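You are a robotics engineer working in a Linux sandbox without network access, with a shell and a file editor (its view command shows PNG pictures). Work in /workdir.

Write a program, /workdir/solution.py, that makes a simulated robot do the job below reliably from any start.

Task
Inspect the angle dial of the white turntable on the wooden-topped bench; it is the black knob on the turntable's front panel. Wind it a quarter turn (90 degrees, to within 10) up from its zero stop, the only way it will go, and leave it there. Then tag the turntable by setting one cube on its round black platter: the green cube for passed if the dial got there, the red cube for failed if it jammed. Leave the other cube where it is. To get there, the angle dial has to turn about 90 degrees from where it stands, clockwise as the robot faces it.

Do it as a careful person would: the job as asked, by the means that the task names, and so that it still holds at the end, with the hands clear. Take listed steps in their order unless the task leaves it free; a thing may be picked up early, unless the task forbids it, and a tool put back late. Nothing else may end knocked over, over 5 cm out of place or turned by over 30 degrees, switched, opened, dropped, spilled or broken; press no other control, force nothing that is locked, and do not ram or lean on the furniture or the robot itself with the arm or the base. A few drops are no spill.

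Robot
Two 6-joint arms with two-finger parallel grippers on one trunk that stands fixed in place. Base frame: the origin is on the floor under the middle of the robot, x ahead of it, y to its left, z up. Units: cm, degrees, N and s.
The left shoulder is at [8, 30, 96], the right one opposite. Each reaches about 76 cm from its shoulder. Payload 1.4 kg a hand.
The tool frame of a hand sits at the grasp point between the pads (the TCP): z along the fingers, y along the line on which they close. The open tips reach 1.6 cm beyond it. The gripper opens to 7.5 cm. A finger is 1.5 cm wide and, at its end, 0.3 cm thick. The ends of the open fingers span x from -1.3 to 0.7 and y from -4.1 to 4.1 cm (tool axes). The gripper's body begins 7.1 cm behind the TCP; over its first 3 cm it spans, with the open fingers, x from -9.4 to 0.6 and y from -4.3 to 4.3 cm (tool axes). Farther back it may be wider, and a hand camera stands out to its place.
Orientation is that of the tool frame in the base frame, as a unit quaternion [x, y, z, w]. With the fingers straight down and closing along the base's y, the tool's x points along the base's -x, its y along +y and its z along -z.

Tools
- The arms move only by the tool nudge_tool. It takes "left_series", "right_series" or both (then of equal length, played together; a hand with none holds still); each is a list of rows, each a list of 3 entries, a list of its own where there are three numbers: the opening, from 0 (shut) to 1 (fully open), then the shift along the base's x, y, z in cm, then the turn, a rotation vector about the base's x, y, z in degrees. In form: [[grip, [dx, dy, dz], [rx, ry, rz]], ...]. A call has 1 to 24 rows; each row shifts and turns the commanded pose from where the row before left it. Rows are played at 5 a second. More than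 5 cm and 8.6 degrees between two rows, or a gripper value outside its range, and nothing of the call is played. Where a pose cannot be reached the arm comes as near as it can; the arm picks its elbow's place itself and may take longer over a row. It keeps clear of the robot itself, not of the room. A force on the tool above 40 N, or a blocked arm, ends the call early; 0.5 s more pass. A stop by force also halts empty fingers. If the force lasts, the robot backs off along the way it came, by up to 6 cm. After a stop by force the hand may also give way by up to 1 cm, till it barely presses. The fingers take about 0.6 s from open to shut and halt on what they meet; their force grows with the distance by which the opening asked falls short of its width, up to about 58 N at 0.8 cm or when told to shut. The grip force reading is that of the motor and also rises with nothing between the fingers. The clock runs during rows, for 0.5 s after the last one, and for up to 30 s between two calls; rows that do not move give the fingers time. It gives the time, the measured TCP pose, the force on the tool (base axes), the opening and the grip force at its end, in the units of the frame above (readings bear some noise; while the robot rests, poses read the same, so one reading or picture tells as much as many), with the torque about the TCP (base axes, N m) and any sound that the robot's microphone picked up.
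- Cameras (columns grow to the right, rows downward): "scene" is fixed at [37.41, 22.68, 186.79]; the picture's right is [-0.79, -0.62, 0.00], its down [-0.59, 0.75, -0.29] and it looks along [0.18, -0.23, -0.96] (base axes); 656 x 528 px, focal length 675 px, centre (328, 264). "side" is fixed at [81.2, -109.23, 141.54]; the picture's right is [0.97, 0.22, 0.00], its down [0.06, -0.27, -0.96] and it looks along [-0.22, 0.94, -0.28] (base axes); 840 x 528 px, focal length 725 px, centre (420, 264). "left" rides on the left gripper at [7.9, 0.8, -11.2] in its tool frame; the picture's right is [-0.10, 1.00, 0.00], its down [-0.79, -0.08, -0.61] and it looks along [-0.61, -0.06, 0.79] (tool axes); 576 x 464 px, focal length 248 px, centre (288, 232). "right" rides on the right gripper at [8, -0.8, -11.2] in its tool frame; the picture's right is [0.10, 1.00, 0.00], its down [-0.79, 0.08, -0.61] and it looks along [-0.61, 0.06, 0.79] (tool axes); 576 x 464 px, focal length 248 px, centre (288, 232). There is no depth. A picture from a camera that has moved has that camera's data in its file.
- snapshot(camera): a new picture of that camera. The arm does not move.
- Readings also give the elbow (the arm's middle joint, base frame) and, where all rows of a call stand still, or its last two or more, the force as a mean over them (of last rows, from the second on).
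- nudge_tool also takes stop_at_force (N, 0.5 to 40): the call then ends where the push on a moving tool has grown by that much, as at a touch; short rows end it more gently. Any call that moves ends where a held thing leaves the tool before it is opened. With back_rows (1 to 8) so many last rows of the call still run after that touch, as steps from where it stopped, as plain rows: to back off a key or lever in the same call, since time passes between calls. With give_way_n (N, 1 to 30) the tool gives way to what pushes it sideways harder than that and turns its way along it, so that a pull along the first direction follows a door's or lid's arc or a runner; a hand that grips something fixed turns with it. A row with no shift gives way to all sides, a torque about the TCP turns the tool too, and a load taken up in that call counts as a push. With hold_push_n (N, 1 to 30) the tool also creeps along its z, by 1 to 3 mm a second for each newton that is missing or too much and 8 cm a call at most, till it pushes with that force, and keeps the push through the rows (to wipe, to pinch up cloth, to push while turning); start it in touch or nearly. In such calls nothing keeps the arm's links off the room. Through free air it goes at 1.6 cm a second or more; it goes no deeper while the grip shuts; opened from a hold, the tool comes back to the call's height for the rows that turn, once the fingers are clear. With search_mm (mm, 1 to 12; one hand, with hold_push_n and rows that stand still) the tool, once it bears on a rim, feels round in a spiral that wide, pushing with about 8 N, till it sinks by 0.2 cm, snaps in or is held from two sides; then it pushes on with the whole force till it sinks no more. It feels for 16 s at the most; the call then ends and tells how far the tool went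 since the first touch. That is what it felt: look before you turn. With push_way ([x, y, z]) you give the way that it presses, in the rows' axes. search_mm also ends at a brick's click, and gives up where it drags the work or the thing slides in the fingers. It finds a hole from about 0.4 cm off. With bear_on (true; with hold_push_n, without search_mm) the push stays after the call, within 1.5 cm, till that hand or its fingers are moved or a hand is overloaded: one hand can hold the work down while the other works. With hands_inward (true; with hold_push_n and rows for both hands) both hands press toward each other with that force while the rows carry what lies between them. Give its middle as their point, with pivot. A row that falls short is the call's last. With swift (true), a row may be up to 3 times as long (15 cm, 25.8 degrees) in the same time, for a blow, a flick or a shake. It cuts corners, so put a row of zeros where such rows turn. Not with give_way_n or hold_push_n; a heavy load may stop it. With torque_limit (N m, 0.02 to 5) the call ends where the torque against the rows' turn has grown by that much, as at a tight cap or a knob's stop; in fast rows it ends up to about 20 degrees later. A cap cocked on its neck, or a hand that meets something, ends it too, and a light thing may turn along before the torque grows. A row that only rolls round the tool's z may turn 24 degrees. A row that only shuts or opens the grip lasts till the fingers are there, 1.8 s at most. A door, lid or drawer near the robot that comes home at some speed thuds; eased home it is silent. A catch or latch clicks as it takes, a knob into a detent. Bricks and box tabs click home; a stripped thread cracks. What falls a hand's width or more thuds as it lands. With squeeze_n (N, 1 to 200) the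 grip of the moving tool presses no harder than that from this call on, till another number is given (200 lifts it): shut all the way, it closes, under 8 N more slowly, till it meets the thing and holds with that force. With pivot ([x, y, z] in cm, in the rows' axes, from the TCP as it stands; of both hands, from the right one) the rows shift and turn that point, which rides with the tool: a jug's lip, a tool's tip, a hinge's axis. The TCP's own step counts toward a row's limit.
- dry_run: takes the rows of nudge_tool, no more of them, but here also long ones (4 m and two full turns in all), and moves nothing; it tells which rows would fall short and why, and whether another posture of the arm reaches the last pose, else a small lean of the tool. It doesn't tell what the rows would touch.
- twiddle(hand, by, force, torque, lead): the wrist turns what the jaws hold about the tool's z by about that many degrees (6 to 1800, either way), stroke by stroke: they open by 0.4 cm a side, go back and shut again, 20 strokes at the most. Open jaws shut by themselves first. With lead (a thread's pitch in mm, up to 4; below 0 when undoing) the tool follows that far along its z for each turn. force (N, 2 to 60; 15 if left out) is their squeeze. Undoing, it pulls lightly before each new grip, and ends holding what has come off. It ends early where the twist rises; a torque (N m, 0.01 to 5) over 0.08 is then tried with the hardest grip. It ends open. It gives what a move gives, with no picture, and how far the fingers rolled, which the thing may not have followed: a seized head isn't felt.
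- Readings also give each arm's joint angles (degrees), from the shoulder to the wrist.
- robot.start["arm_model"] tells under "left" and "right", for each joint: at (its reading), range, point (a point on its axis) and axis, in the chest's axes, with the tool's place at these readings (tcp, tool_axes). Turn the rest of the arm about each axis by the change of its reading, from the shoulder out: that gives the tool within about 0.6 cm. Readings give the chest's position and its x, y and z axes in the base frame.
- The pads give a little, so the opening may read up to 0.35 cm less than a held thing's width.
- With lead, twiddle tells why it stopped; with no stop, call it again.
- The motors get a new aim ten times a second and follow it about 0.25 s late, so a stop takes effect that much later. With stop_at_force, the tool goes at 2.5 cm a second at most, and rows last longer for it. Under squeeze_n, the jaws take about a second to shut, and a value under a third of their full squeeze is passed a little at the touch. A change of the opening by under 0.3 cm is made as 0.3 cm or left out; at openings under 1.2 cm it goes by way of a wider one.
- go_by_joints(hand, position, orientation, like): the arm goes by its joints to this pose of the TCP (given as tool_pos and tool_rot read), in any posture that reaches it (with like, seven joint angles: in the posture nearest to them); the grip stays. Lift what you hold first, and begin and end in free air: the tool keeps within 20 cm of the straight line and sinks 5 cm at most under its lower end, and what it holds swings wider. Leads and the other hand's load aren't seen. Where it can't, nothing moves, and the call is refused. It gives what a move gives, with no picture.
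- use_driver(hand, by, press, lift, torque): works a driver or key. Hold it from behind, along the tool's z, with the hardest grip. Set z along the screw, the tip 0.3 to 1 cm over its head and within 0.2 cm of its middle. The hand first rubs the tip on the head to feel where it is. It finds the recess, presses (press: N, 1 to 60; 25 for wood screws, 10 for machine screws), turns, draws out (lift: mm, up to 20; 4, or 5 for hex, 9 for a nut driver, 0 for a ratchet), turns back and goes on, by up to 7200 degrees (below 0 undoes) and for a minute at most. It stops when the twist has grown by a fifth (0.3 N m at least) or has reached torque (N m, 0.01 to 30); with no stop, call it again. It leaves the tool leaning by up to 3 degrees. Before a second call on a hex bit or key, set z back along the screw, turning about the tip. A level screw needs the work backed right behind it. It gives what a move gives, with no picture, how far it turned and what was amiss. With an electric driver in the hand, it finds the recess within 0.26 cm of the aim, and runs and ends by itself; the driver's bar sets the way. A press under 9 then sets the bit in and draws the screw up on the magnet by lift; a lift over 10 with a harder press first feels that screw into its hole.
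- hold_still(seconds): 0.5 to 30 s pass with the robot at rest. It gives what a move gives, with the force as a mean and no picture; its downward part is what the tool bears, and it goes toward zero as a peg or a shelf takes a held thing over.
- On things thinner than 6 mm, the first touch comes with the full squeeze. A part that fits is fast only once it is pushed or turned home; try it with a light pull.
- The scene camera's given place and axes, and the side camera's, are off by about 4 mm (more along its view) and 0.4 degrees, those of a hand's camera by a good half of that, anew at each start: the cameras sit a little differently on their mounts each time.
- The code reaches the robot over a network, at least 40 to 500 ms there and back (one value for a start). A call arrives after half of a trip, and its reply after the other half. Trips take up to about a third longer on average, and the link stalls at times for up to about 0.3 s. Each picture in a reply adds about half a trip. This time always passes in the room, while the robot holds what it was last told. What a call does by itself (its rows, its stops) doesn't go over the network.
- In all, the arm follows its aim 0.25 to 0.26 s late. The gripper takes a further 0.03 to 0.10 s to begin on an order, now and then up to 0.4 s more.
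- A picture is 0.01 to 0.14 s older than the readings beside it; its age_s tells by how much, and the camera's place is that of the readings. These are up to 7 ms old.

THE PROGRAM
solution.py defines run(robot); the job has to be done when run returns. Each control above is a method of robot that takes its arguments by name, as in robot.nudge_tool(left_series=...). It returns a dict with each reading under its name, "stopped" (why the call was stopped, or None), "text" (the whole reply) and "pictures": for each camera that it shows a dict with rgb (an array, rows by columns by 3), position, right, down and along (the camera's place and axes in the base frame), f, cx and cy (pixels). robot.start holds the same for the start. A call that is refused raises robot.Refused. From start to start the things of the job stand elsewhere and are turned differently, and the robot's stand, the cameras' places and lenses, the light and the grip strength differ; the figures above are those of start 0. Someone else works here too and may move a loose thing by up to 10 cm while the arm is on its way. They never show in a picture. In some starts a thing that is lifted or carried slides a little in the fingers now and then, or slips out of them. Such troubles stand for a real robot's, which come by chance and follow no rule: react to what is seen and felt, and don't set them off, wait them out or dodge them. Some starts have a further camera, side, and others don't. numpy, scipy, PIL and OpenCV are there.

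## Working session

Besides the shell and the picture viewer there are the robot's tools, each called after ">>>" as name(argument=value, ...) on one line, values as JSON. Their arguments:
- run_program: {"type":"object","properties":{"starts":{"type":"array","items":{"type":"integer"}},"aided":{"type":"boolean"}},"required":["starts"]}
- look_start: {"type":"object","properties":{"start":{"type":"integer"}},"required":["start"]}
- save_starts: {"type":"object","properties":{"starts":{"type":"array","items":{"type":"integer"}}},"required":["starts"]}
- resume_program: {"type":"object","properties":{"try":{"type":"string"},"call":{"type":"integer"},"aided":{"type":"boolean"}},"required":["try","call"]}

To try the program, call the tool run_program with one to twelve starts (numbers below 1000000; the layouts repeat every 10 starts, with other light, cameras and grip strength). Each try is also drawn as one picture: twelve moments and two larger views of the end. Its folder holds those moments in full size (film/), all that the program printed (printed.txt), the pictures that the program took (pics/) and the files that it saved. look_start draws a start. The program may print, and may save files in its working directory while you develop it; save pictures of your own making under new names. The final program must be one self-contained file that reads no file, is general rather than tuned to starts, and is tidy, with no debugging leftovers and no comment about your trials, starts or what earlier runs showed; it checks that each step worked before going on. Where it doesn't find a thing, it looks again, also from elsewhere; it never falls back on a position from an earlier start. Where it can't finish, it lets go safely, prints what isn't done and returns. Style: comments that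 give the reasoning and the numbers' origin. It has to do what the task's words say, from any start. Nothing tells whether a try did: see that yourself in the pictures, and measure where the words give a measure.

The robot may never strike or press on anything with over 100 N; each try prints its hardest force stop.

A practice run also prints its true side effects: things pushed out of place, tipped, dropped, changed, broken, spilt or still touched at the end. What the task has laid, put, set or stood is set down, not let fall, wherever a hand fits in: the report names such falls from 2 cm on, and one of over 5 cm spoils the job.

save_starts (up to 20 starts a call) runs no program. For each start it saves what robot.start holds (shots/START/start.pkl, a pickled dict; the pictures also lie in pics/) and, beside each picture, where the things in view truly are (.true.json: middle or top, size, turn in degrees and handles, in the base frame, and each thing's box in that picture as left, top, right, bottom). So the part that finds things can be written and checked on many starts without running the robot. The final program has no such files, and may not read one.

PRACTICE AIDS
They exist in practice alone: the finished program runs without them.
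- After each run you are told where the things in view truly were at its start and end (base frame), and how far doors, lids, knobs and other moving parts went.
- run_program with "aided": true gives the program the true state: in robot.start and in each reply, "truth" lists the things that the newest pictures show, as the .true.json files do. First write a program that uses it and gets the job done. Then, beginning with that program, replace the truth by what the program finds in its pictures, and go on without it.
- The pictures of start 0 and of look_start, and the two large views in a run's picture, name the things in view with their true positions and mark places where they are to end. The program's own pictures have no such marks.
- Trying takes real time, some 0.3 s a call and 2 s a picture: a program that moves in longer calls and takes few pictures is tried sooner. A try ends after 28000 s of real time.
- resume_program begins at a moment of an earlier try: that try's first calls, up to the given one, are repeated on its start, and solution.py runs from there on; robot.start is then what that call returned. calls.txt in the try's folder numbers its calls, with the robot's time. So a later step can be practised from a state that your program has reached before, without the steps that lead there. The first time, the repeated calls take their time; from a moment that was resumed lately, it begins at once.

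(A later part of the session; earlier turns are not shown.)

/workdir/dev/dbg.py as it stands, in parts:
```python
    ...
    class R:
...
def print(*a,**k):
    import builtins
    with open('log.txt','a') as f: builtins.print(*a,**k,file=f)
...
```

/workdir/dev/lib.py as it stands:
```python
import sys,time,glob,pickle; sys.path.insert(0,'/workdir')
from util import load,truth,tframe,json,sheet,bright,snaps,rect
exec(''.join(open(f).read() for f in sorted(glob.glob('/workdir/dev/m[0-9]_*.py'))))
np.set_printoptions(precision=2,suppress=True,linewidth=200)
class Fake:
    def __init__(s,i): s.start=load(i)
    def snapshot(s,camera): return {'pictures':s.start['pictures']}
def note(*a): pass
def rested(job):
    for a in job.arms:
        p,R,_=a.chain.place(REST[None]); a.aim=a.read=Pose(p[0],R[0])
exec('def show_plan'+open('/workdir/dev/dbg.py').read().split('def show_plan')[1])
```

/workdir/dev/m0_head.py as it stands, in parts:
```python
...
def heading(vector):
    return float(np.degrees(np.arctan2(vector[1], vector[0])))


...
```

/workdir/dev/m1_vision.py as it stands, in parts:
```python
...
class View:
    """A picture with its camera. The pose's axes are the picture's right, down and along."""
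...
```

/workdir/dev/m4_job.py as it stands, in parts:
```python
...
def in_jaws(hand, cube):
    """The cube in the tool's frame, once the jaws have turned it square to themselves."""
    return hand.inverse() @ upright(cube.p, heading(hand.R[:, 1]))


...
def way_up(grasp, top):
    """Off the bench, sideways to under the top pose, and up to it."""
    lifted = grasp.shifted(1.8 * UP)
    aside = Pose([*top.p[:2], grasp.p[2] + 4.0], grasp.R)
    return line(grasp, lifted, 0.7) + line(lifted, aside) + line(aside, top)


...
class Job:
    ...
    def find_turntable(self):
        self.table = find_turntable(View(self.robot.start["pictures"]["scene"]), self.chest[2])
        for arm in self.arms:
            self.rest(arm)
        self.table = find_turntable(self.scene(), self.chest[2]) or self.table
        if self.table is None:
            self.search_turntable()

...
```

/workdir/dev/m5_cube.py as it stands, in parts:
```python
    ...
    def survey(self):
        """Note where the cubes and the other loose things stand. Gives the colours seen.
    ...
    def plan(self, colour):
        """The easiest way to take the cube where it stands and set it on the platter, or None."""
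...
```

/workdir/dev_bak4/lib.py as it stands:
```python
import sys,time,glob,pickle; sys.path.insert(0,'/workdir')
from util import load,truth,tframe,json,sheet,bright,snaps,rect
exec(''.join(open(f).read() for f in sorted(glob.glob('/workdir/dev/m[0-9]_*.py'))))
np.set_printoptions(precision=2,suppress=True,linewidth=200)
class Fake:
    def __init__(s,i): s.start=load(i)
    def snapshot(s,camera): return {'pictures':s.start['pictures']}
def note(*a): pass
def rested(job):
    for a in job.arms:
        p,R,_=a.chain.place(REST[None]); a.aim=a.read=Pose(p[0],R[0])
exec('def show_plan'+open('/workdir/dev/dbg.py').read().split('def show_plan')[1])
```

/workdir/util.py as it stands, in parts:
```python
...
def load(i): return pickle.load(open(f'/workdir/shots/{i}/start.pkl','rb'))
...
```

```bash
cd /workdir/runs/038_start5564/pics && python3 -c "
from PIL import Image, ImageDraw
names=['053_scene','056_scene','065_scene','073_scene','076_scene','082_scene','093_scene','101_scene']
W=Image.new('RGB',(4*400,2*360+2*322))
for i,n in enumerate(names):
    im=Image.open(n+'.png').crop((300,70,580,322)).resize((400,360),Image.LANCZOS).point(lambda v:min(255,int(v*1.6)))
    ImageDraw.Draw(im).text((4,4),n,fill='yellow'); W.paste(im,((i%4)*400,(i//4)*360))
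for i,n in enumerate(['057_right','059_right','064_right','077_right','086_right','092_right','110_right','115_right']):
    im=Image.open(n+'.png').resize((400,322),Image.LANCZOS).point(lambda v:min(255,int(v*1.4)))
    ImageDraw.Draw(im).text((4,4),n,fill='yellow'); W.paste(im,((i%4)*400,720+(i//4)*322))
W.save('/workdir/m5564.png')
"
```

```text
(no output)
```

View /workdir/m5564.png

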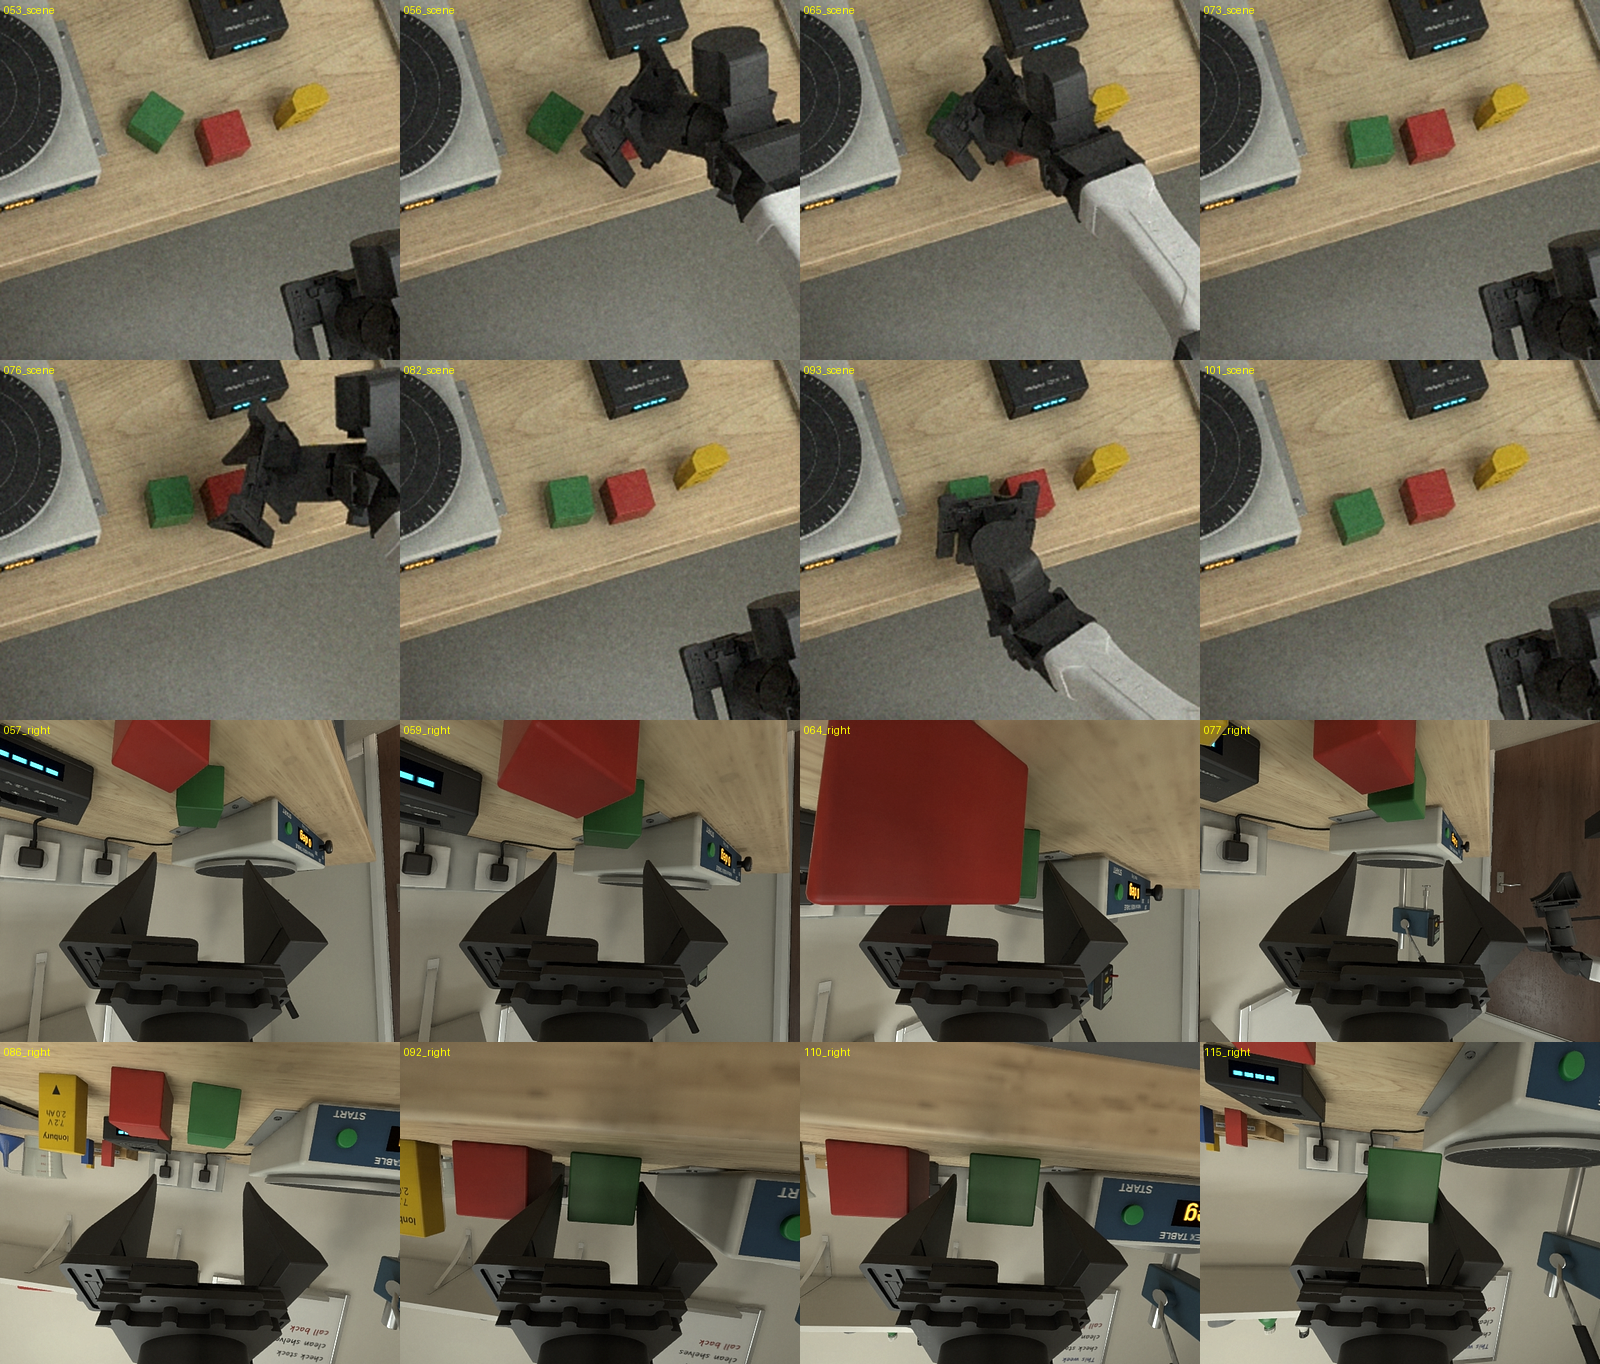

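>>> save_starts(starts=[5564])

```text
shots/5564: start.pkl, pics/000_scene.true.json, pics/000_right.true.json, pics/000_left.true.json, pics/000_side.true.json
```

```bash
cd /workdir && ls dev && ls runs | wc -l && grep -l "left the tool" runs/*/printed.txt | wc -l && grep -h -o "stopped in row [0-9]* ([a-z]* hand): the held thing left" runs/*/printed.txt | sort | uniq -c | sort -k5n; cat runs/038_start5564/pics/053_scene.json
```

```text
base.py
build.sh
dbg.py
e1.py
e10.py
e11.py
e12.py
e13.py
e14.py
e15.py
e2.py
e3.py
e4.py
e5.py
e6.py
e7.py
e8.py
e9.py
lib.py
m0_head.py
m1_vision.py
m2_hand.py
m3_arm.py
m4_job.py
m5_cube.py
m6_run.py
panel0.py
show.sh
t2.py
t3.py
t4.py
t_disp.py
t_hand.py
t_look.py
t_look2.py
t_look3.py
t_look4.py
t_place.py
t_plan.py
t_rest.py
t_rest2.py
t_scene.py
t_things.py
t_true.py
127
6
      1 stopped in row 4 (right hand): the held thing left
      2 stopped in row 9 (right hand): the held thing left
      2 stopped in row 10 (right hand): the held thing left
      1 stopped in row 11 (right hand): the held thing left
      1 stopped in row 12 (right hand): the held thing left
{"position": [31.13, 2.24, 190.36], "right": [-0.2876, -0.9578, 0.0], "down": [-0.9515, 0.2857, -0.1145], "along": [0.1097, -0.0329, -0.9934], "f": 552.1, "cx": 328.0, "cy": 264.0, "age_s": 0.03}
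```

```bash
cd /workdir && cat dev/t_plan.py | head -60; for f in runs/*/printed.txt; do if grep -q "left the tool\|slipped out" $f; then echo "$f: $(grep -c 'left the tool\|slipped out' $f)"; fi; done
```

```text
exec(open('/workdir/dev/lib.py').read())
for i in map(int,sys.argv[1:]):
    job=Job(Fake(i)); job.table=find_turntable(job.scene(),96.); _p=print; print=lambda *a,**k:None; job.survey(); print=_p; rested(job)
    for c in job.cubes:
        t0=time.time(); print(i,c,end=' ')
        job.plan(c); print('      %.1fs'%(time.time()-t0),end=' ')
runs/031_start2005/printed.txt: 1
runs/031_start2009/printed.txt: 1
runs/032_start3110/printed.txt: 1
runs/032_start3554/printed.txt: 1
runs/038_start5120/printed.txt: 1
runs/038_start5564/printed.txt: 2
```

```bash
cd /workdir && cat dev/lib.py; cat > dev/t_replay.py <<'EOF'
exec(open('/workdir/dev/lib.py').read())
import json
from PIL import Image
def pic(path):
    d=json.load(open(path+'.json')); d['rgb']=np.array(Image.open(path+'.png').convert('RGB')); return d
run=sys.argv[1]; i=int(run.split('start')[1])
job=Job(Fake(i)); job.table=find_turntable(View(pic(run+'/pics/003_scene')),96.); rested(job)
for n in sys.argv[2:]:
    job.scene=lambda: View(pic(run+'/pics/'+n+'_scene'))
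    job.survey(); p=job.plan('green')
    held=in_jaws(p.grasp,p.cube)
    c=p.top@held
    tilt=np.degrees(np.arccos(np.clip(c.R[2,2],-1,1)))
    print(n,'cube',p.cube.p.round(1),round(heading(p.cube.R[:,0])%90),'red',job.cubes['red'].p.round(1),'| width',p.width,'grasp yaw',round(heading(p.grasp.R[:,2])),'pitch',round(np.degrees(np.arcsin(-p.grasp.R[2,2]))),'| top cube',c.p.round(1),'tilt',round(tilt),'yaw',round(heading(c.R[:,0])%90), 'rows',len(way_up(p.grasp,p.top)))
    job.failed_grasps.append(p.grasp)
EOF
python3 dev/t_replay.py runs/038_start5564 053 073 082 101
```

```text
import sys,time,glob,pickle; sys.path.insert(0,'/workdir')
from util import load,truth,tframe,json,sheet,bright,snaps,rect
exec(''.join(open(f).read() for f in sorted(glob.glob('/workdir/dev/m[0-9]_*.py'))))
np.set_printoptions(precision=2,suppress=True,linewidth=200)
class Fake:
    def __init__(s,i): s.start=load(i)
    def snapshot(s,camera): return {'pictures':s.start['pictures']}
def note(*a): pass
def rested(job):
    for a in job.arms:
        p,R,_=a.chain.place(REST[None]); a.aim=a.read=Pose(p[0],R[0])
exec('def show_plan'+open('/workdir/dev/dbg.py').read().split('def show_plan')[1])
    survey ['green', 'red'] {'green': (array([ -8.49, -21.23,   2.5 ]), 38), 'red': (array([-12.94, -28.74,   2.5 ]), 0)} 6
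plan right cost 5.4 cube [ -8.49 -21.23   2.5 ] yaw 38 pitch 40>40>32 w 7.5 shift [0. 0.] place [-2.93 -1.51 11.5 ] slack [54, 27, 38]
053 cube [ 56.5 -20.5  93.4] 38 red [ 52.1 -28.   93.4] | width 7.5 grasp yaw 38 pitch 40 | top cube [ 56.5 -20.5 105.9] tilt 0 yaw 38 rows 11
    survey ['green', 'red'] {'green': (array([-11.48, -22.19,   2.5 ]), -7), 'red': (array([-12.97, -29.34,   2.5 ]), -2)} 6
plan right cost 24.3 cube [-11.48 -22.19   2.5 ] yaw 59 pitch 36>36>28 w 7.5 shift [0. 2.] place [-2.11 -0.9  11.5 ] slack [37, 30, 40]
073 cube [ 53.5 -21.5  93.4] 83 red [ 52.1 -28.6  93.4] | width 7.5 grasp yaw 59 pitch 36 | top cube [ 53.5 -19.5 105.9] tilt 0 yaw 59 rows 11
    survey ['green', 'red'] {'green': (array([-11.46, -22.2 ,   2.5 ]), -7), 'red': (array([-12.97, -29.35,   2.5 ]), -2)} 6
plan right cost 33.6 cube [-11.46 -22.2    2.5 ] yaw -7 pitch 28>28>28 w 6.4 shift [0. 2.] place [-1.66 -0.67 11.5 ] slack [52, 28, 37]
082 cube [ 53.5 -21.5  93.4] 83 red [ 52.1 -28.6  93.4] | width 6.4 grasp yaw -7 pitch 28 | top cube [ 53.5 -19.4 105.9] tilt 0 yaw 90 rows 11
    survey ['green', 'red'] {'green': (array([-12.84, -20.13,   2.5 ]), 3), 'red': (array([-12.97, -29.34,   2.5 ]), -2)} 6
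plan right cost 1.8 cube [-12.84 -20.13   2.5 ] yaw 2 pitch 28>28>28 w 7.5 shift [ 2. -0.] place [-1.66 -0.67 11.5 ] slack [47, 28, 37]
101 cube [ 52.1 -19.4  93.4] 3 red [ 52.1 -28.6  93.4] | width 7.5 grasp yaw 3 pitch 28 | top cube [ 54.1 -19.4 105.9] tilt 0 yaw 3 rows 11
```

>>> run_program(starts=[7130,7241,7352,7463,7574,7685,7796,7807,7918,8029], aided=false)

```text
start 7130: the program ran to its end; ended at 121 s after 80 calls; force stops 0; side effects: none; picture: runs/040_start7130/film.png
truly, at the start (base frame, cm): angle dial middle [60.0, 13.8, 93.1], turned to -0.0 degrees (shut 0.0, open 120.0); cube middle [62.0, -11.1, 92.5], turned 20.0 degrees; turntable top top [74.8, 6.0, 98.3], turned -180.0 degrees; cube middle [58.8, -26.0, 92.5], turned -180.0 degrees; battery pack middle [59.6, -36.0, 94.0], turned -87.0 degrees; turntable start button middle [61.3, -2.7, 93.8], slid to -0.0 (shut 0.0, open 0.2); battery charger middle [77.8, -30.0, 92.1], turned -90.0 degrees; kitchen scale middle [72.8, -57.0, 90.9], turned -88.0 degrees; turntable platter middle [74.8, 6.0, 97.8], turned to 0.0 degrees (shut 0.0, open 360.0)
truly, at the end (base frame, cm): angle dial middle [60.0, 13.8, 93.1], turned to 89.5 degrees (shut 0.0, open 120.0); cube middle [70.3, 4.0, 100.8], turned 16.0 degrees; turntable top top [74.8, 6.0, 98.3], turned -180.0 degrees; cube middle [58.8, -26.0, 92.5], turned -180.0 degrees; battery pack middle [59.6, -36.0, 94.0], turned -87.0 degrees
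truly, parts that move: angle dial turns from 0 (shut) to 120 (open) degrees: -0 at the start, -0 to 89.5 on the way, 89.5 at the end; turntable start button slides from 0 (shut) to 2 (open) mm: -0 at the start, -0 to -0 on the way, -0 at the end; turntable platter turns from 0 (shut) to 360 (open) degrees: 0 at the start, 0 to 0 on the way, 0 at the end; left instrument bench drawer slides from 0 (shut) to 415 (open) mm: 0 at the start, 0 to 0 on the way, 0 at the end; zero button slides from 0 (shut) to 2 (open) mm: -0 at the start, -0 to -0 on the way, -0 at the end; force probe slides from 0 (shut) to 100 (open) mm: -0 at the start, -0 to -0 on the way, -0 at the end; force gauge switch turns from -18 (shut) to 18 (open) degrees: -18 at the start, -18 to -18 on the way, -18 at the end; press lever turns from 0 (shut) to 90 (open) degrees: -0 at the start, -0 to -0 on the way, -0 at the end
The dial got to 89 degrees.
The green cube stands on the platter.

start 7241: the program ran to its end; ended at 110 s after 77 calls; force stops 0; side effects: none; picture: runs/040_start7241/film.png
truly, at the start (base frame, cm): angle dial middle [48.6, -36.2, 93.1], turned to -0.0 degrees (shut 0.0, open 120.0); cube middle [32.1, -62.2, 92.5], turned 111.0 degrees; turntable top top [53.6, -52.2, 98.3], turned 135.0 degrees; cube middle [19.7, -68.0, 92.5], turned 135.0 degrees; turntable start button middle [37.9, -48.8, 93.8], slid to -0.0 (shut 0.0, open 0.2); battery pack middle [13.2, -75.6, 94.0], turned -132.0 degrees; battery charger middle [30.3, -79.8, 92.1], turned -135.0 degrees; turntable platter middle [53.6, -52.2, 97.8], turned to 0.0 degrees (shut 0.0, open 360.0); left instrument bench drawer middle [47.6, -57.6, 77.7], slid to 0.0 (shut 0.0,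 open 41.5); kitchen scale middle [7.6, -95.3, 90.9], turned -133.0 degrees; battery charger cord middle [40.8, -89.9, 90.9]
truly, at the end (base frame, cm): angle dial middle [48.6, -36.2, 93.1], turned to 90.7 degrees (shut 0.0, open 120.0); cube middle [54.0, -52.6, 100.8], turned 157.0 degrees; turntable top top [53.6, -52.2, 98.3], turned 135.0 degrees; turntable start button middle [37.9, -48.8, 93.8], slid to -0.0 (shut 0.0, open 0.2); turntable platter middle [53.6, -52.2, 97.8], turned to -0.0 degrees (shut 0.0, open 360.0); cube middle [19.7, -68.0, 92.5], turned 135.0 degrees; left instrument bench drawer middle [47.6, -57.6, 77.7], slid to 0.0 (shut 0.0, open 41.5)
truly, parts that move: angle dial turns from 0 (shut) to 120 (open) degrees: -0 at the start, -0 to 90.7 on the way, 90.7 at the end; turntable start button slides from 0 (shut) to 2 (open) mm: -0 at the start, -0 to -0 on the way, -0 at the end; turntable platter turns from 0 (shut) to 360 (open) degrees: 0 at the start, 0 to 0 on the way, -0 at the end; left instrument bench drawer slides from 0 (shut) to 415 (open) mm: 0 at the start, 0 to 0 on the way, 0 at the end; zero button slides from 0 (shut) to 2 (open) mm: -0 at the start, -0 to -0 on the way, -0 at the end; force probe slides from 0 (shut) to 100 (open) mm: -0 at the start, -0 to -0 on the way, -0 at the end; force gauge switch turns from -18 (shut) to 18 (open) degrees: -18 at the start, -18 to -18 on the way, -18 at the end; press lever turns from 0 (shut) to 90 (open) degrees: -0 at the start, -0 to -0 on the way, -0 at the end
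The dial got to 90 degrees.
The green cube stands on the platter.

start 7352: the program ran to its end; ended at 129 s after 83 calls; force stops 0; side effects: none; picture: runs/040_start7352/film.png
truly, at the start (base frame, cm): angle dial middle [50.0, 8.8, 93.1], turned to -0.0 degrees (shut 0.0, open 120.0); cube middle [56.4, -17.9, 92.5], turned 159.0 degrees; turntable top top [64.8, 1.0, 98.3], turned -180.0 degrees; cube middle [52.0, -27.0, 92.5], turned -180.0 degrees; battery pack middle [52.8, -37.0, 94.0], turned -87.0 degrees; turntable start button middle [51.3, -7.7, 93.8], slid to -0.0 (shut 0.0, open 0.2); battery charger middle [67.8, -35.0, 92.1], turned -90.0 degrees; force probe middle [69.2, 35.0, 113.0], slid to -0.0 (shut 0.0, open 10.0); force gauge switch middle [62.8, 37.2, 119.6], turned to -18.0 degrees (shut -18.0, open 18.0); turntable platter middle [64.8, 1.0, 97.8], turned to 0.0 degrees (shut 0.0, open 360.0); left instrument bench drawer middle [64.4, -7.1, 77.7], slid to 0.0 (shut 0.0, open 41.5); kitchen scale tare button middle [54.4, -67.8, 91.9], slid to -0.0 (shut 0.0, open 0.2)
truly, at the end (base frame, cm): angle dial middle [50.0, 8.8, 93.1], turned to 88.8 degrees (shut 0.0, open 120.0); cube middle [63.3, 0.2, 100.8], turned 123.0 degrees; turntable top top [64.8, 1.0, 98.3], turned 180.0 degrees; cube middle [52.0, -27.0, 92.5], turned -180.0 degrees; battery pack middle [52.8, -37.0, 94.0], turned -87.0 degrees; turntable start button middle [51.3, -7.7, 93.8], slid to -0.0 (shut 0.0, open 0.2); force gauge switch middle [62.8, 37.2, 119.6], turned to -18.0 degrees (shut -18.0, open 18.0); zero button middle [63.8, 32.9, 119.9], slid to -0.0 (shut 0.0, open 0.2); battery charger middle [67.8, -35.0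, 92.1], turned -90.0 degrees
truly, parts that move: angle dial turns from 0 (shut) to 120 (open) degrees: -0 at the start, -0 to 88.8 on the way, 88.8 at the end; turntable start button slides from 0 (shut) to 2 (open) mm: -0 at the start, -0 to -0 on the way, -0 at the end; force probe slides from 0 (shut) to 100 (open) mm: -0 at the start, -0 to -0 on the way, -0 at the end; force gauge switch turns from -18 (shut) to 18 (open) degrees: -18 at the start, -18 to -18 on the way, -18 at the end; turntable platter turns from 0 (shut) to 360 (open) degrees: 0 at the start, 0 to 0 on the way, -0 at the end; left instrument bench drawer slides from 0 (shut) to 415 (open) mm: 0 at the start, 0 to 0 on the way, 0 at the end; kitchen scale tare button slides from 0 (shut) to 2 (open) mm: -0 at the start, -0 to -0 on the way, -0 at the end; zero button slides from 0 (shut) to 2 (open) mm: -0 at the start, -0 to -0 on the way, -0 at the end
The dial got to 88 degrees.
The green cube stands on the platter.

start 7463: the program ran to its end; ended at 190 s after 128 calls; force stops 0; side effects: cube green tipped; picture: runs/040_start7463/film.png
truly, at the start (base frame, cm): angle dial middle [60.0, 13.8, 93.1], turned to -0.0 degrees (shut 0.0, open 120.0); cube middle [62.3, -16.3, 92.5], turned 100.0 degrees; turntable top top [74.8, 6.0, 98.3], turned -180.0 degrees; cube middle [58.8, -26.0, 92.5], turned -180.0 degrees; battery pack middle [59.6, -36.0, 94.0], turned -87.0 degrees; turntable start button middle [61.3, -2.7, 93.8], slid to -0.0 (shut 0.0, open 0.2); battery charger middle [77.8, -30.0, 92.1], turned -90.0 degrees; kitchen scale middle [72.8, -57.0, 90.9], turned -88.0 degrees; turntable platter middle [74.8, 6.0, 97.8], turned to 0.0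 degrees (shut 0.0, open 360.0)
truly, at the end (base frame, cm): angle dial middle [60.0, 13.8, 93.1], turned to 90.7 degrees (shut 0.0, open 120.0); cube middle [72.5, 6.4, 100.8], turned 83.0 degrees; turntable top top [74.8, 6.0, 98.3], turned 180.0 degrees; cube middle [58.8, -26.0, 92.5], turned -180.0 degrees; battery pack middle [59.6, -36.0, 94.0], turned -87.0 degrees
truly, parts that move: angle dial turns from 0 (shut) to 120 (open) degrees: -0 at the start, -0 to 90.7 on the way, 90.7 at the end; turntable start button slides from 0 (shut) to 2 (open) mm: -0 at the start, -0 to -0 on the way, -0 at the end; turntable platter turns from 0 (shut) to 360 (open) degrees: 0 at the start, 0 to 0 on the way, -0 at the end; left instrument bench drawer slides from 0 (shut) to 415 (open) mm: 0 at the start, 0 to 0 on the way, 0 at the end; zero button slides from 0 (shut) to 2 (open) mm: -0 at the start, -0 to -0 on the way, -0 at the end; force probe slides from 0 (shut) to 100 (open) mm: -0 at the start, -0 to -0 on the way, -0 at the end; force gauge switch turns from -18 (shut) to 18 (open) degrees: -18 at the start, -18 to -18 on the way, -18 at the end; press lever turns from 0 (shut) to 90 (open) degrees: -0 at the start, -0 to -0 on the way, -0 at the end
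The dial got to 90 degrees.
Starting over with the cube, as the arm did not get through its move: stopped in row 13 (left hand): the held thing left the tool; the commanded pose is now the measured one.
Starting over with the cube, as the arm did not get through its move: stopped in row 10 (right hand): the held thing left the tool; the commanded pose is now the measured one.
Starting over with the cube, as the arm did not get through its move: stopped in row 8 (left hand): the held thing left the tool; the commanded pose is now the measured one.
The green cube stands on the platter.

start 7574: the program ran to its end; ended at 109 s after 78 calls; force stops 0; side effects: none; picture: runs/040_start7574/film.png
truly, at the start (base frame, cm): angle dial middle [50.0, 8.8, 93.1], turned to -0.0 degrees (shut 0.0, open 120.0); cube middle [56.4, -20.2, 92.5], turned 128.0 degrees; turntable top top [64.8, 1.0, 98.3], turned -180.0 degrees; cube middle [52.0, -27.7, 92.5], turned -180.0 degrees; battery pack middle [52.8, -37.7, 94.0], turned -87.0 degrees; turntable start button middle [51.3, -7.7, 93.8], slid to -0.0 (shut 0.0, open 0.2); battery charger middle [67.8, -35.0, 92.1], turned -90.0 degrees; force probe middle [69.2, 35.0, 113.0], slid to -0.0 (shut 0.0, open 10.0); force gauge switch middle [62.8, 37.2, 119.6], turned to -18.0 degrees (shut -18.0, open 18.0); turntable platter middle [64.8, 1.0, 97.8], turned to 0.0 degrees (shut 0.0, open 360.0); zero button middle [63.8, 32.9, 119.9], slid to -0.0 (shut 0.0, open 0.2); left instrument bench drawer middle [64.4, -7.1, 77.7], slid to 0.0 (shut 0.0, open 41.5); kitchen scale tare button middle [54.4, -67.8, 91.9], slid to -0.0 (shut 0.0, open 0.2)
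truly, at the end (base frame, cm): angle dial middle [50.0, 8.8, 93.1], turned to 89.3 degrees (shut 0.0, open 120.0); cube middle [63.9, 0.1, 100.8], turned 119.0 degrees; turntable top top [64.8, 1.0, 98.3], turned 180.0 degrees; cube middle [52.0, -27.7, 92.5], turned -180.0 degrees; battery pack middle [52.8, -37.7, 94.0], turned -87.0 degrees; turntable start button middle [51.3, -7.7, 93.8], slid to -0.0 (shut 0.0, open 0.2); force gauge switch middle [62.8, 37.2, 119.6], turned to -18.0 degrees (shut -18.0, open 18.0); battery charger middle [67.8, -35.0, 92.1], turned -90.0 degrees; zero button middle [63.8, 32.9, 119.9], slid to -0.0 (shut 0.0, open 0.2)
truly, parts that move: angle dial turns from 0 (shut) to 120 (open) degrees: -0 at the start, -0 to 89.3 on the way, 89.3 at the end; turntable start button slides from 0 (shut) to 2 (open) mm: -0 at the start, -0 to -0 on the way, -0 at the end; force probe slides from 0 (shut) to 100 (open) mm: -0 at the start, -0 to -0 on the way, -0 at the end; force gauge switch turns from -18 (shut) to 18 (open) degrees: -18 at the start, -18 to -18 on the way, -18 at the end; turntable platter turns from 0 (shut) to 360 (open) degrees: 0 at the start, 0 to 0 on the way, -0 at the end; zero button slides from 0 (shut) to 2 (open) mm: -0 at the start, -0 to -0 on the way, -0 at the end; left instrument bench drawer slides from 0 (shut) to 415 (open) mm: 0 at the start, 0 to 0 on the way, 0 at the end; kitchen scale tare button slides from 0 (shut) to 2 (open) mm: -0 at the start, -0 to -0 on the way, -0 at the end
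The dial got to 89 degrees.
The green cube stands on the platter.

start 7685: the program ran to its end; ended at 131 s after 74 calls; force stops 0; side effects: none; picture: runs/040_start7685/film.png
truly, at the start (base frame, cm): angle dial middle [48.6, -29.1, 93.1], turned to -0.0 degrees (shut 0.0, open 120.0); cube middle [34.2, -54.0, 92.5], turned -82.0 degrees; turntable top top [53.6, -45.1, 98.3], turned 135.0 degrees; turntable start button middle [37.9, -41.7, 93.8], slid to -0.0 (shut 0.0, open 0.2); left instrument bench drawer middle [47.6, -50.6, 77.7], slid to 0.0 (shut 0.0, open 41.5); cube middle [19.4, -56.2, 92.5], turned 135.0 degrees; turntable platter middle [53.6, -45.1, 97.8], turned to 0.0 degrees (shut 0.0, open 360.0); battery pack middle [12.9, -63.9, 94.0], turned -132.0 degrees; battery charger middle [30.3, -72.7, 92.1], turned -135.0 degrees
truly, at the end (base frame, cm): angle dial middle [48.6, -29.1, 93.1], turned to 90.9 degrees (shut 0.0, open 120.0); cube middle [54.1, -45.4, 100.8], turned -108.0 degrees; turntable top top [53.6, -45.1, 98.3], turned 135.0 degrees; turntable start button middle [37.9, -41.7, 93.8], slid to -0.0 (shut 0.0, open 0.2); cube middle [19.4, -56.2, 92.5], turned 135.0 degrees; turntable platter middle [53.6, -45.1, 97.8], turned to -0.0 degrees (shut 0.0, open 360.0); battery pack middle [12.9, -63.9, 94.0], turned -132.0 degrees; left instrument bench drawer middle [47.6, -50.6, 77.7], slid to 0.0 (shut 0.0, open 41.5); battery charger middle [30.3, -72.7, 92.1], turned -135.0 degrees
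truly, parts that move: angle dial turns from 0 (shut) to 120 (open) degrees: -0 at the start, -0 to 90.9 on the way, 90.9 at the end; turntable start button slides from 0 (shut) to 2 (open) mm: -0 at the start, -0 to -0 on the way, -0 at the end; left instrument bench drawer slides from 0 (shut) to 415 (open) mm: 0 at the start, 0 to 0 on the way, 0 at the end; turntable platter turns from 0 (shut) to 360 (open) degrees: 0 at the start, 0 to 0 on the way, -0 at the end; zero button slides from 0 (shut) to 2 (open) mm: -0 at the start, -0 to -0 on the way, -0 at the end; force probe slides from 0 (shut) to 100 (open) mm: -0 at the start, -0 to -0 on the way, -0 at the end; force gauge switch turns from -18 (shut) to 18 (open) degrees: -18 at the start, -18 to -18 on the way, -18 at the end; press lever turns from 0 (shut) to 90 (open) degrees: -0 at the start, -0 to -0 on the way, -0 at the end
The dial got to 90 degrees.
The green cube stands on the platter.

start 7796: the program ran to its end; ended at 109 s after 77 calls; force stops 0; side effects: none; picture: runs/040_start7796/film.png
truly, at the start (base frame, cm): angle dial middle [60.0, 3.8, 93.1], turned to -0.0 degrees (shut 0.0, open 120.0); cube middle [64.8, -26.1, 92.5], turned -20.0 degrees; turntable top top [74.8, -4.0, 98.3], turned -180.0 degrees; cube middle [62.0, -41.9, 92.5], turned -180.0 degrees; turntable start button middle [61.3, -12.7, 93.8], slid to -0.0 (shut 0.0, open 0.2); battery pack middle [62.8, -51.9, 94.0], turned -87.0 degrees; battery charger middle [77.8, -40.0, 92.1], turned -90.0 degrees; left instrument bench drawer middle [74.4, -12.1, 77.7], slid to 0.0 (shut 0.0, open 41.5); turntable platter middle [74.8, -4.0, 97.8], turned to 0.0 degrees (shut 0.0, open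 360.0)
truly, at the end (base frame, cm): angle dial middle [60.0, 3.8, 93.1], turned to 90.2 degrees (shut 0.0, open 120.0); cube middle [72.2, -4.9, 100.8], turned 9.0 degrees; turntable top top [74.8, -4.0, 98.3], turned -180.0 degrees; cube middle [62.0, -41.9, 92.5], turned -180.0 degrees; turntable start button middle [61.3, -12.7, 93.8], slid to -0.0 (shut 0.0, open 0.2); battery pack middle [62.8, -51.9, 94.0], turned -87.0 degrees
truly, parts that move: angle dial turns from 0 (shut) to 120 (open) degrees: -0 at the start, -0 to 90.2 on the way, 90.2 at the end; turntable start button slides from 0 (shut) to 2 (open) mm: -0 at the start, -0 to -0 on the way, -0 at the end; left instrument bench drawer slides from 0 (shut) to 415 (open) mm: 0 at the start, 0 to 0 on the way, 0 at the end; turntable platter turns from 0 (shut) to 360 (open) degrees: 0 at the start, 0 to 0 on the way, 0 at the end; zero button slides from 0 (shut) to 2 (open) mm: -0 at the start, -0 to -0 on the way, -0 at the end; force probe slides from 0 (shut) to 100 (open) mm: -0 at the start, -0 to -0 on the way, -0 at the end; force gauge switch turns from -18 (shut) to 18 (open) degrees: -18 at the start, -18 to -18 on the way, -18 at the end; press lever turns from 0 (shut) to 90 (open) degrees: -0 at the start, -0 to -0 on the way, -0 at the end
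The dial got to 89 degrees.
The green cube stands on the platter.

start 7807: the program ran to its end; ended at 110 s after 79 calls; force stops 0; side effects: none; picture: runs/040_start7807/film.png
truly, at the start (base frame, cm): angle dial middle [50.0, 13.8, 93.1], turned to -0.0 degrees (shut 0.0, open 120.0); cube middle [52.6, -16.3, 92.5], turned -102.0 degrees; turntable top top [64.8, 6.0, 98.3], turned -180.0 degrees; cube middle [48.2, -26.0, 92.5], turned -180.0 degrees; battery pack middle [49.0, -36.0, 94.0], turned -87.0 degrees; turntable start button middle [51.3, -2.7, 93.8], slid to -0.0 (shut 0.0, open 0.2); turntable platter middle [64.8, 6.0, 97.8], turned to 0.0 degrees (shut 0.0, open 360.0); battery charger middle [67.8, -30.0, 92.1], turned -90.0 degrees; force probe middle [69.2, 40.0, 113.0], slid to -0.0 (shut 0.0, open 10.0); zero button middle [63.8, 37.9, 119.9], slid to -0.0 (shut 0.0, open 0.2); force gauge switch middle [62.8, 42.2, 119.6], turned to -18.0 degrees (shut -18.0, open 18.0); kitchen scale middle [62.8, -57.0, 90.9], turned -88.0 degrees; left instrument bench drawer middle [64.4, -2.1, 77.7], slid to 0.0 (shut 0.0, open 41.5)
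truly, at the end (base frame, cm): angle dial middle [50.0, 13.8, 93.1], turned to 89.6 degrees (shut 0.0, open 120.0); cube middle [64.2, 5.8, 100.8], turned -99.0 degrees; turntable top top [64.8, 6.0, 98.3], turned 180.0 degrees; cube middle [48.2, -26.0, 92.5], turned -180.0 degrees; battery pack middle [49.0, -36.0, 94.0], turned -87.0 degrees; turntable start button middle [51.3, -2.7, 93.8], slid to -0.0 (shut 0.0, open 0.2); battery charger middle [67.8, -30.0, 92.1], turned -90.0 degrees; zero button middle [63.8, 37.9, 119.9], slid to -0.0 (shut 0.0, open 0.2); force gauge switch middle [62.8, 42.2, 119.6], turned to -18.0 degrees (shut -18.0, open 18.0); kitchen scale tare button middle [54.4, -62.8, 91.9], slid to -0.0 (shut 0.0, open 0.2)
truly, parts that move: angle dial turns from 0 (shut) to 120 (open) degrees: -0 at the start, -0 to 89.6 on the way, 89.6 at the end; turntable start button slides from 0 (shut) to 2 (open) mm: -0 at the start, -0 to -0 on the way, -0 at the end; turntable platter turns from 0 (shut) to 360 (open) degrees: 0 at the start, 0 to 0 on the way, -0 at the end; force probe slides from 0 (shut) to 100 (open) mm: -0 at the start, -0 to -0 on the way, -0 at the end; zero button slides from 0 (shut) to 2 (open) mm: -0 at the start, -0 to -0 on the way, -0 at the end; force gauge switch turns from -18 (shut) to 18 (open) degrees: -18 at the start, -18 to -18 on the way, -18 at the end; left instrument bench drawer slides from 0 (shut) to 415 (open) mm: 0 at the start, 0 to 0 on the way, 0 at the end; press lever turns from 0 (shut) to 90 (open) degrees: -0 at the start, -0 to -0 on the way, -0 at the end
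The dial got to 89 degrees.
The green cube stands on the platter.

start 7918: the program ran to its end; ended at 119 s after 85 calls; force stops 0; side effects: none; picture: runs/040_start7918/film.png
truly, at the start (base frame, cm): angle dial middle [60.0, 13.8, 93.1], turned to -0.0 degrees (shut 0.0, open 120.0); cube middle [62.2, -16.0, 92.5], turned 160.0 degrees; turntable top top [74.8, 6.0, 98.3], turned -180.0 degrees; cube middle [59.7, -26.0, 92.5], turned -180.0 degrees; battery pack middle [60.5, -36.0, 94.0], turned -87.0 degrees; turntable start button middle [61.3, -2.7, 93.8], slid to -0.0 (shut 0.0, open 0.2); battery charger middle [77.8, -30.0, 92.1], turned -90.0 degrees; kitchen scale tare button middle [64.4, -62.8, 91.9], slid to -0.0 (shut 0.0, open 0.2); kitchen scale middle [72.8, -57.0, 90.9], turned -88.0 degrees; turntable platter middle [74.8, 6.0, 97.8], turned to 0.0 degrees (shut 0.0, open 360.0)
truly, at the end (base frame, cm): angle dial middle [60.0, 13.8, 93.1], turned to 88.5 degrees (shut 0.0, open 120.0); cube middle [72.4, 7.2, 100.8], turned 173.0 degrees; turntable top top [74.8, 6.0, 98.3], turned 180.0 degrees; cube middle [59.7, -26.0, 92.5], turned -180.0 degrees; battery pack middle [60.5, -36.0, 94.0], turned -87.0 degrees
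truly, parts that move: angle dial turns from 0 (shut) to 120 (open) degrees: -0 at the start, -0 to 88.5 on the way, 88.5 at the end; turntable start button slides from 0 (shut) to 2 (open) mm: -0 at the start, -0 to -0 on the way, -0 at the end; kitchen scale tare button slides from 0 (shut) to 2 (open) mm: -0 at the start, -0 to -0 on the way, -0 at the end; turntable platter turns from 0 (shut) to 360 (open) degrees: 0 at the start, 0 to 0 on the way, -0 at the end; left instrument bench drawer slides from 0 (shut) to 415 (open) mm: 0 at the start, 0 to 0 on the way, 0 at the end; force probe slides from 0 (shut) to 100 (open) mm: -0 at the start, -0 to -0 on the way, -0 at the end; force gauge switch turns from -18 (shut) to 18 (open) degrees: -18 at the start, -18 to -18 on the way, -18 at the end; zero button slides from 0 (shut) to 2 (open) mm: -0 at the start, -0 to -0 on the way, -0 at the end
The dial got to 88 degrees.
The green cube stands on the platter.

start 8029: the program ran to its end; ended at 120 s after 70 calls; force stops 0; side effects: none; picture: runs/040_start8029/film.png
truly, at the start (base frame, cm): angle dial middle [60.0, 13.8, 93.1], turned to -0.0 degrees (shut 0.0, open 120.0); cube middle [64.1, -17.5, 92.5], turned 53.0 degrees; turntable top top [74.8, 6.0, 98.3], turned -180.0 degrees; cube middle [62.0, -28.5, 92.5], turned -180.0 degrees; battery pack middle [62.8, -38.5, 94.0], turned -87.0 degrees; turntable start button middle [61.3, -2.7, 93.8], slid to -0.0 (shut 0.0, open 0.2); battery charger middle [77.8, -30.0, 92.1], turned -90.0 degrees; kitchen scale middle [72.8, -57.0, 90.9], turned -88.0 degrees; turntable platter middle [74.8, 6.0, 97.8], turned to 0.0 degrees (shut 0.0, open 360.0)
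truly, at the end (base frame, cm): angle dial middle [60.0, 13.8, 93.1], turned to 90.5 degrees (shut 0.0, open 120.0); cube middle [70.2, 3.4, 100.8], turned 117.0 degrees; turntable top top [74.8, 6.0, 98.3], turned 180.0 degrees; cube middle [62.0, -28.5, 92.5], turned -180.0 degrees; battery pack middle [62.8, -38.5, 94.0], turned -87.0 degrees
truly, parts that move: angle dial turns from 0 (shut) to 120 (open) degrees: -0 at the start, -0 to 90.5 on the way, 90.5 at the end; turntable start button slides from 0 (shut) to 2 (open) mm: -0 at the start, -0 to -0 on the way, -0 at the end; turntable platter turns from 0 (shut) to 360 (open) degrees: 0 at the start, 0 to 0 on the way, -0 at the end; left instrument bench drawer slides from 0 (shut) to 415 (open) mm: 0 at the start, 0 to 0 on the way, 0 at the end; zero button slides from 0 (shut) to 2 (open) mm: -0 at the start, -0 to -0 on the way, -0 at the end; force probe slides from 0 (shut) to 100 (open) mm: -0 at the start, -0 to -0 on the way, -0 at the end; force gauge switch turns from -18 (shut) to 18 (open) degrees: -18 at the start, -18 to -18 on the way, -18 at the end; press lever turns from 0 (shut) to 90 (open) degrees: -0 at the start, -0 to -0 on the way, -0 at the end
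The dial got to 90 degrees.
The green cube stands on the platter.
```

View /workdir/runs/040_start7463/film.png

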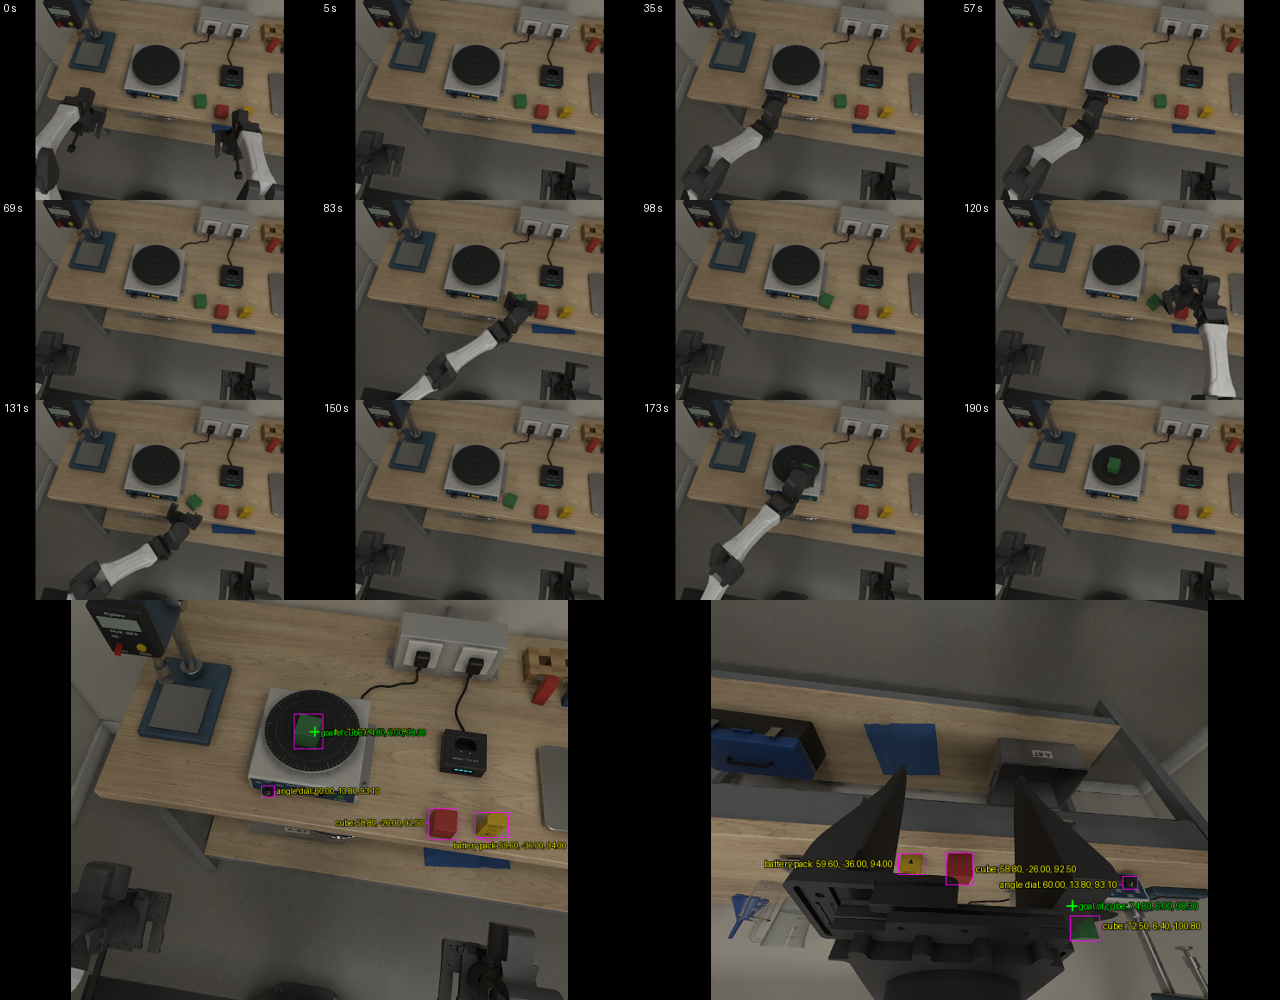

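```bash
cd /workdir/runs/040_start7463 && ls pics/*.png | xargs -n1 basename | sed 's/.png//' | tr '\n' ' '; echo; cut -c1-40 calls.txt | sed -n 40,130p | tr '\n' ';'
```

```text
000_left 000_right 000_scene 000_side 004_scene 005_scene 008_left 011_left 013_left 021_left 032_left 034_left 037_left 040_left 047_left 050_left 055_scene 058_scene 059_left 061_left 063_left 066_left 067_scene 075_scene 078_scene 079_right 081_right 083_right 085_right 094_scene 097_scene 098_left 100_left 102_left 104_left 105_scene 112_scene 114_scene 115_left 117_left 119_left 120_scene 122_left 123_scene 126_left 128_left 130_left 133_left 135_left 149_scene 
40 62.2 s nudge_tool;41 62.3 s snapshot;42 63.4 s nudge_tool;43 66.0 s nudge_tool;44 69.0 s nudge_tool;45 69.1 s snapshot;46 76.9 s nudge_tool;47 76.9 s snapshot;48 77.3 s snapshot;49 79.1 s nudge_tool;50 79.2 s snapshot;51 80.7 s nudge_tool;52 80.8 s snapshot;53 82.3 s nudge_tool;54 82.5 s snapshot;55 82.8 s snapshot;56 85.0 s nudge_tool;57 89.5 s nudge_tool;58 90.7 s nudge_tool;59 93.3 s nudge_tool;60 98.1 s nudge_tool;61 98.1 s snapshot;62 105.2 s nudge_tool;63 105.3 s snapshot;64 105.6 s snapshot;65 107.4 s nudge_tool;66 107.5 s snapshot;67 109.0 s nudge_tool;68 109.1 s snapshot;69 110.5 s nudge_tool;70 110.5 s snapshot;71 111.7 s nudge_tool;72 113.5 s nudge_tool;73 116.4 s nudge_tool;74 117.6 s nudge_tool;75 120.2 s nudge_tool;76 123.8 s nudge_tool;77 123.8 s snapshot;78 131.0 s nudge_tool;79 131.1 s snapshot;80 131.4 s snapshot;81 133.1 s nudge_tool;82 133.2 s snapshot;83 134.6 s nudge_tool;84 134.7 s snapshot;85 136.3 s nudge_tool;86 136.4 s snapshot;87 136.6 s snapshot;88 138.7 s nudge_tool;89 141.4 s nudge_tool;90 142.6 s nudge_tool;91 145.2 s nudge_tool;92 150.0 s nudge_tool;93 150.1 s snapshot;94 157.5 s nudge_tool;95 157.7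 s snapshot;96 158.1 s snapshot;97 159.8 s nudge_tool;98 159.9 s snapshot;99 161.3 s nudge_tool;100 161.3 s snapshot;101 161.6 s snapshot;102 163.3 s nudge_tool;103 163.3 s snapshot;104 163.6 s snapshot;105 165.5 s nudge_tool;106 168.3 s nudge_tool;107 168.4 s snapshot;108 169.3 s nudge_tool;109 169.3 s snapshot;110 171.1 s nudge_tool;111 171.2 s snapshot;112 172.9 s nudge_tool;113 173.0 s snapshot;114 174.7 s nudge_tool;115 174.8 s snapshot;116 175.9 s nudge_tool;117 177.1 s nudge_tool;118 177.8 s nudge_tool;119 178.6 s nudge_tool;120 179.4 s nudge_tool;121 180.2 s nudge_tool;122 181.0 s nudge_tool;123 181.8 s nudge_tool;124 182.8 s nudge_tool;125 183.6 s nudge_tool;126 186.1 s nudge_tool;127 190.3 s nudge_tool;128 190.4 s snapshot;
```

>>> save_starts(starts=[7463])

```text
shots/7463: start.pkl, pics/000_scene.true.json, pics/000_right.true.json, pics/000_left.true.json, pics/000_side.true.json
```

```bash
cd /workdir && python3 dev/t_replay.py runs/040_start7463 055 075 094 112 | grep -v "survey\|^plan"; cd runs/040_start7463/pics && python3 -c "
from PIL import Image, ImageDraw
W=Image.new('RGB',(4*400,360+322))
for i,n in enumerate(['055_scene','075_scene','094_scene','112_scene']):
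    im=Image.open(n+'.png').crop((290,160,520,367)).resize((400,360),Image.LANCZOS).point(lambda v:min(255,int(v*1.5)))
    ImageDraw.Draw(im).text((4,4),n,fill='yellow'); W.paste(im,(i*400,0))
for i,n in enumerate(['066_left','085_right','104_left','126_left']):
    im=Image.open(n+'.png').resize((400,322),Image.LANCZOS).point(lambda v:min(255,int(v*1.3)))
    ImageDraw.Draw(im).text((4,4),n,fill='yellow'); W.paste(im,(i*400,360))
W.save('/workdir/m7463.png')
"; cd /workdir; for r in 031_start2005 031_start2009 032_start3110 032_start3554 038_start5120; do echo $r; cat runs/$r/printed.txt | grep -o "row [0-9]* ([a-z]*"; ls runs/$r/pics/*scene.png | xargs -n1 basename | cut -c1-3 | tr '\n' ' '; echo; done; ls shots | tr '\n' ' ' | cut -c1-1500
```

```text
031_start2005
row 9 (right
000 004 005 056 059 075 078 116 
031_start2009
row 4 (right
000 003 004 048 051 060 076 079 113 
032_start3110
row 12 (right
000 004 005 050 053 059 062 070 073 079 082 108 
032_start3554
row 10 (right
000 003 004 050 053 059 062 070 073 082 108 
038_start5120
row 10 (right
000 003 004 047 049 055 058 067 070 105 
0 1 10 1000 1001 1002 1003 1004 1005 1006 1007 1008 1009 1010 1011 1012 1013 1014 1015 1016 1017 1018 1019 1020 1021 1022 1023 1024 1025 1026 1027 1028 1029 1030 1031 1032 1033 1034 1035 1036 1037 1038 1039 1040 1041 1042 1043 1044 1045 1046 1047 1048 1049 1050 1051 1052 1053 1054 1055 1056 1057 1058 1059 11 112 12 121 122 124 125 127 13 131 132 134 135 137 14 141 142 144 145 147 15 152 154 155 16 162 17 18 19 2 20 21 22 23 24 25 26 27 28 29 3 30 31 32 33 34 35 36 37 38 39 4 40 41 42 43 44 45 46 47 48 49 5 50 51 52 53 54 55 5564 56 57 58 59 6 7 7463 8 9 Traceback (most recent call last):
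  File "/workdir/dev/t_replay.py", line 7, in <module>
    job=Job(Fake(i)); job.table=find_turntable(View(pic(run+'/pics/003_scene')),96.); rested(job)
                                                    ~~~^^^^^^^^^^^^^^^^^^^^^^^
  File "/workdir/dev/t_replay.py", line 5, in pic
    d=json.load(open(path+'.json')); d['rgb']=np.array(Image.open(path+'.png').convert('RGB')); return d
                ~~~~^^^^^^^^^^^^^^
FileNotFoundError: [Errno 2] No such file or directory: 'runs/040_start7463/pics/003_scene.json'
```

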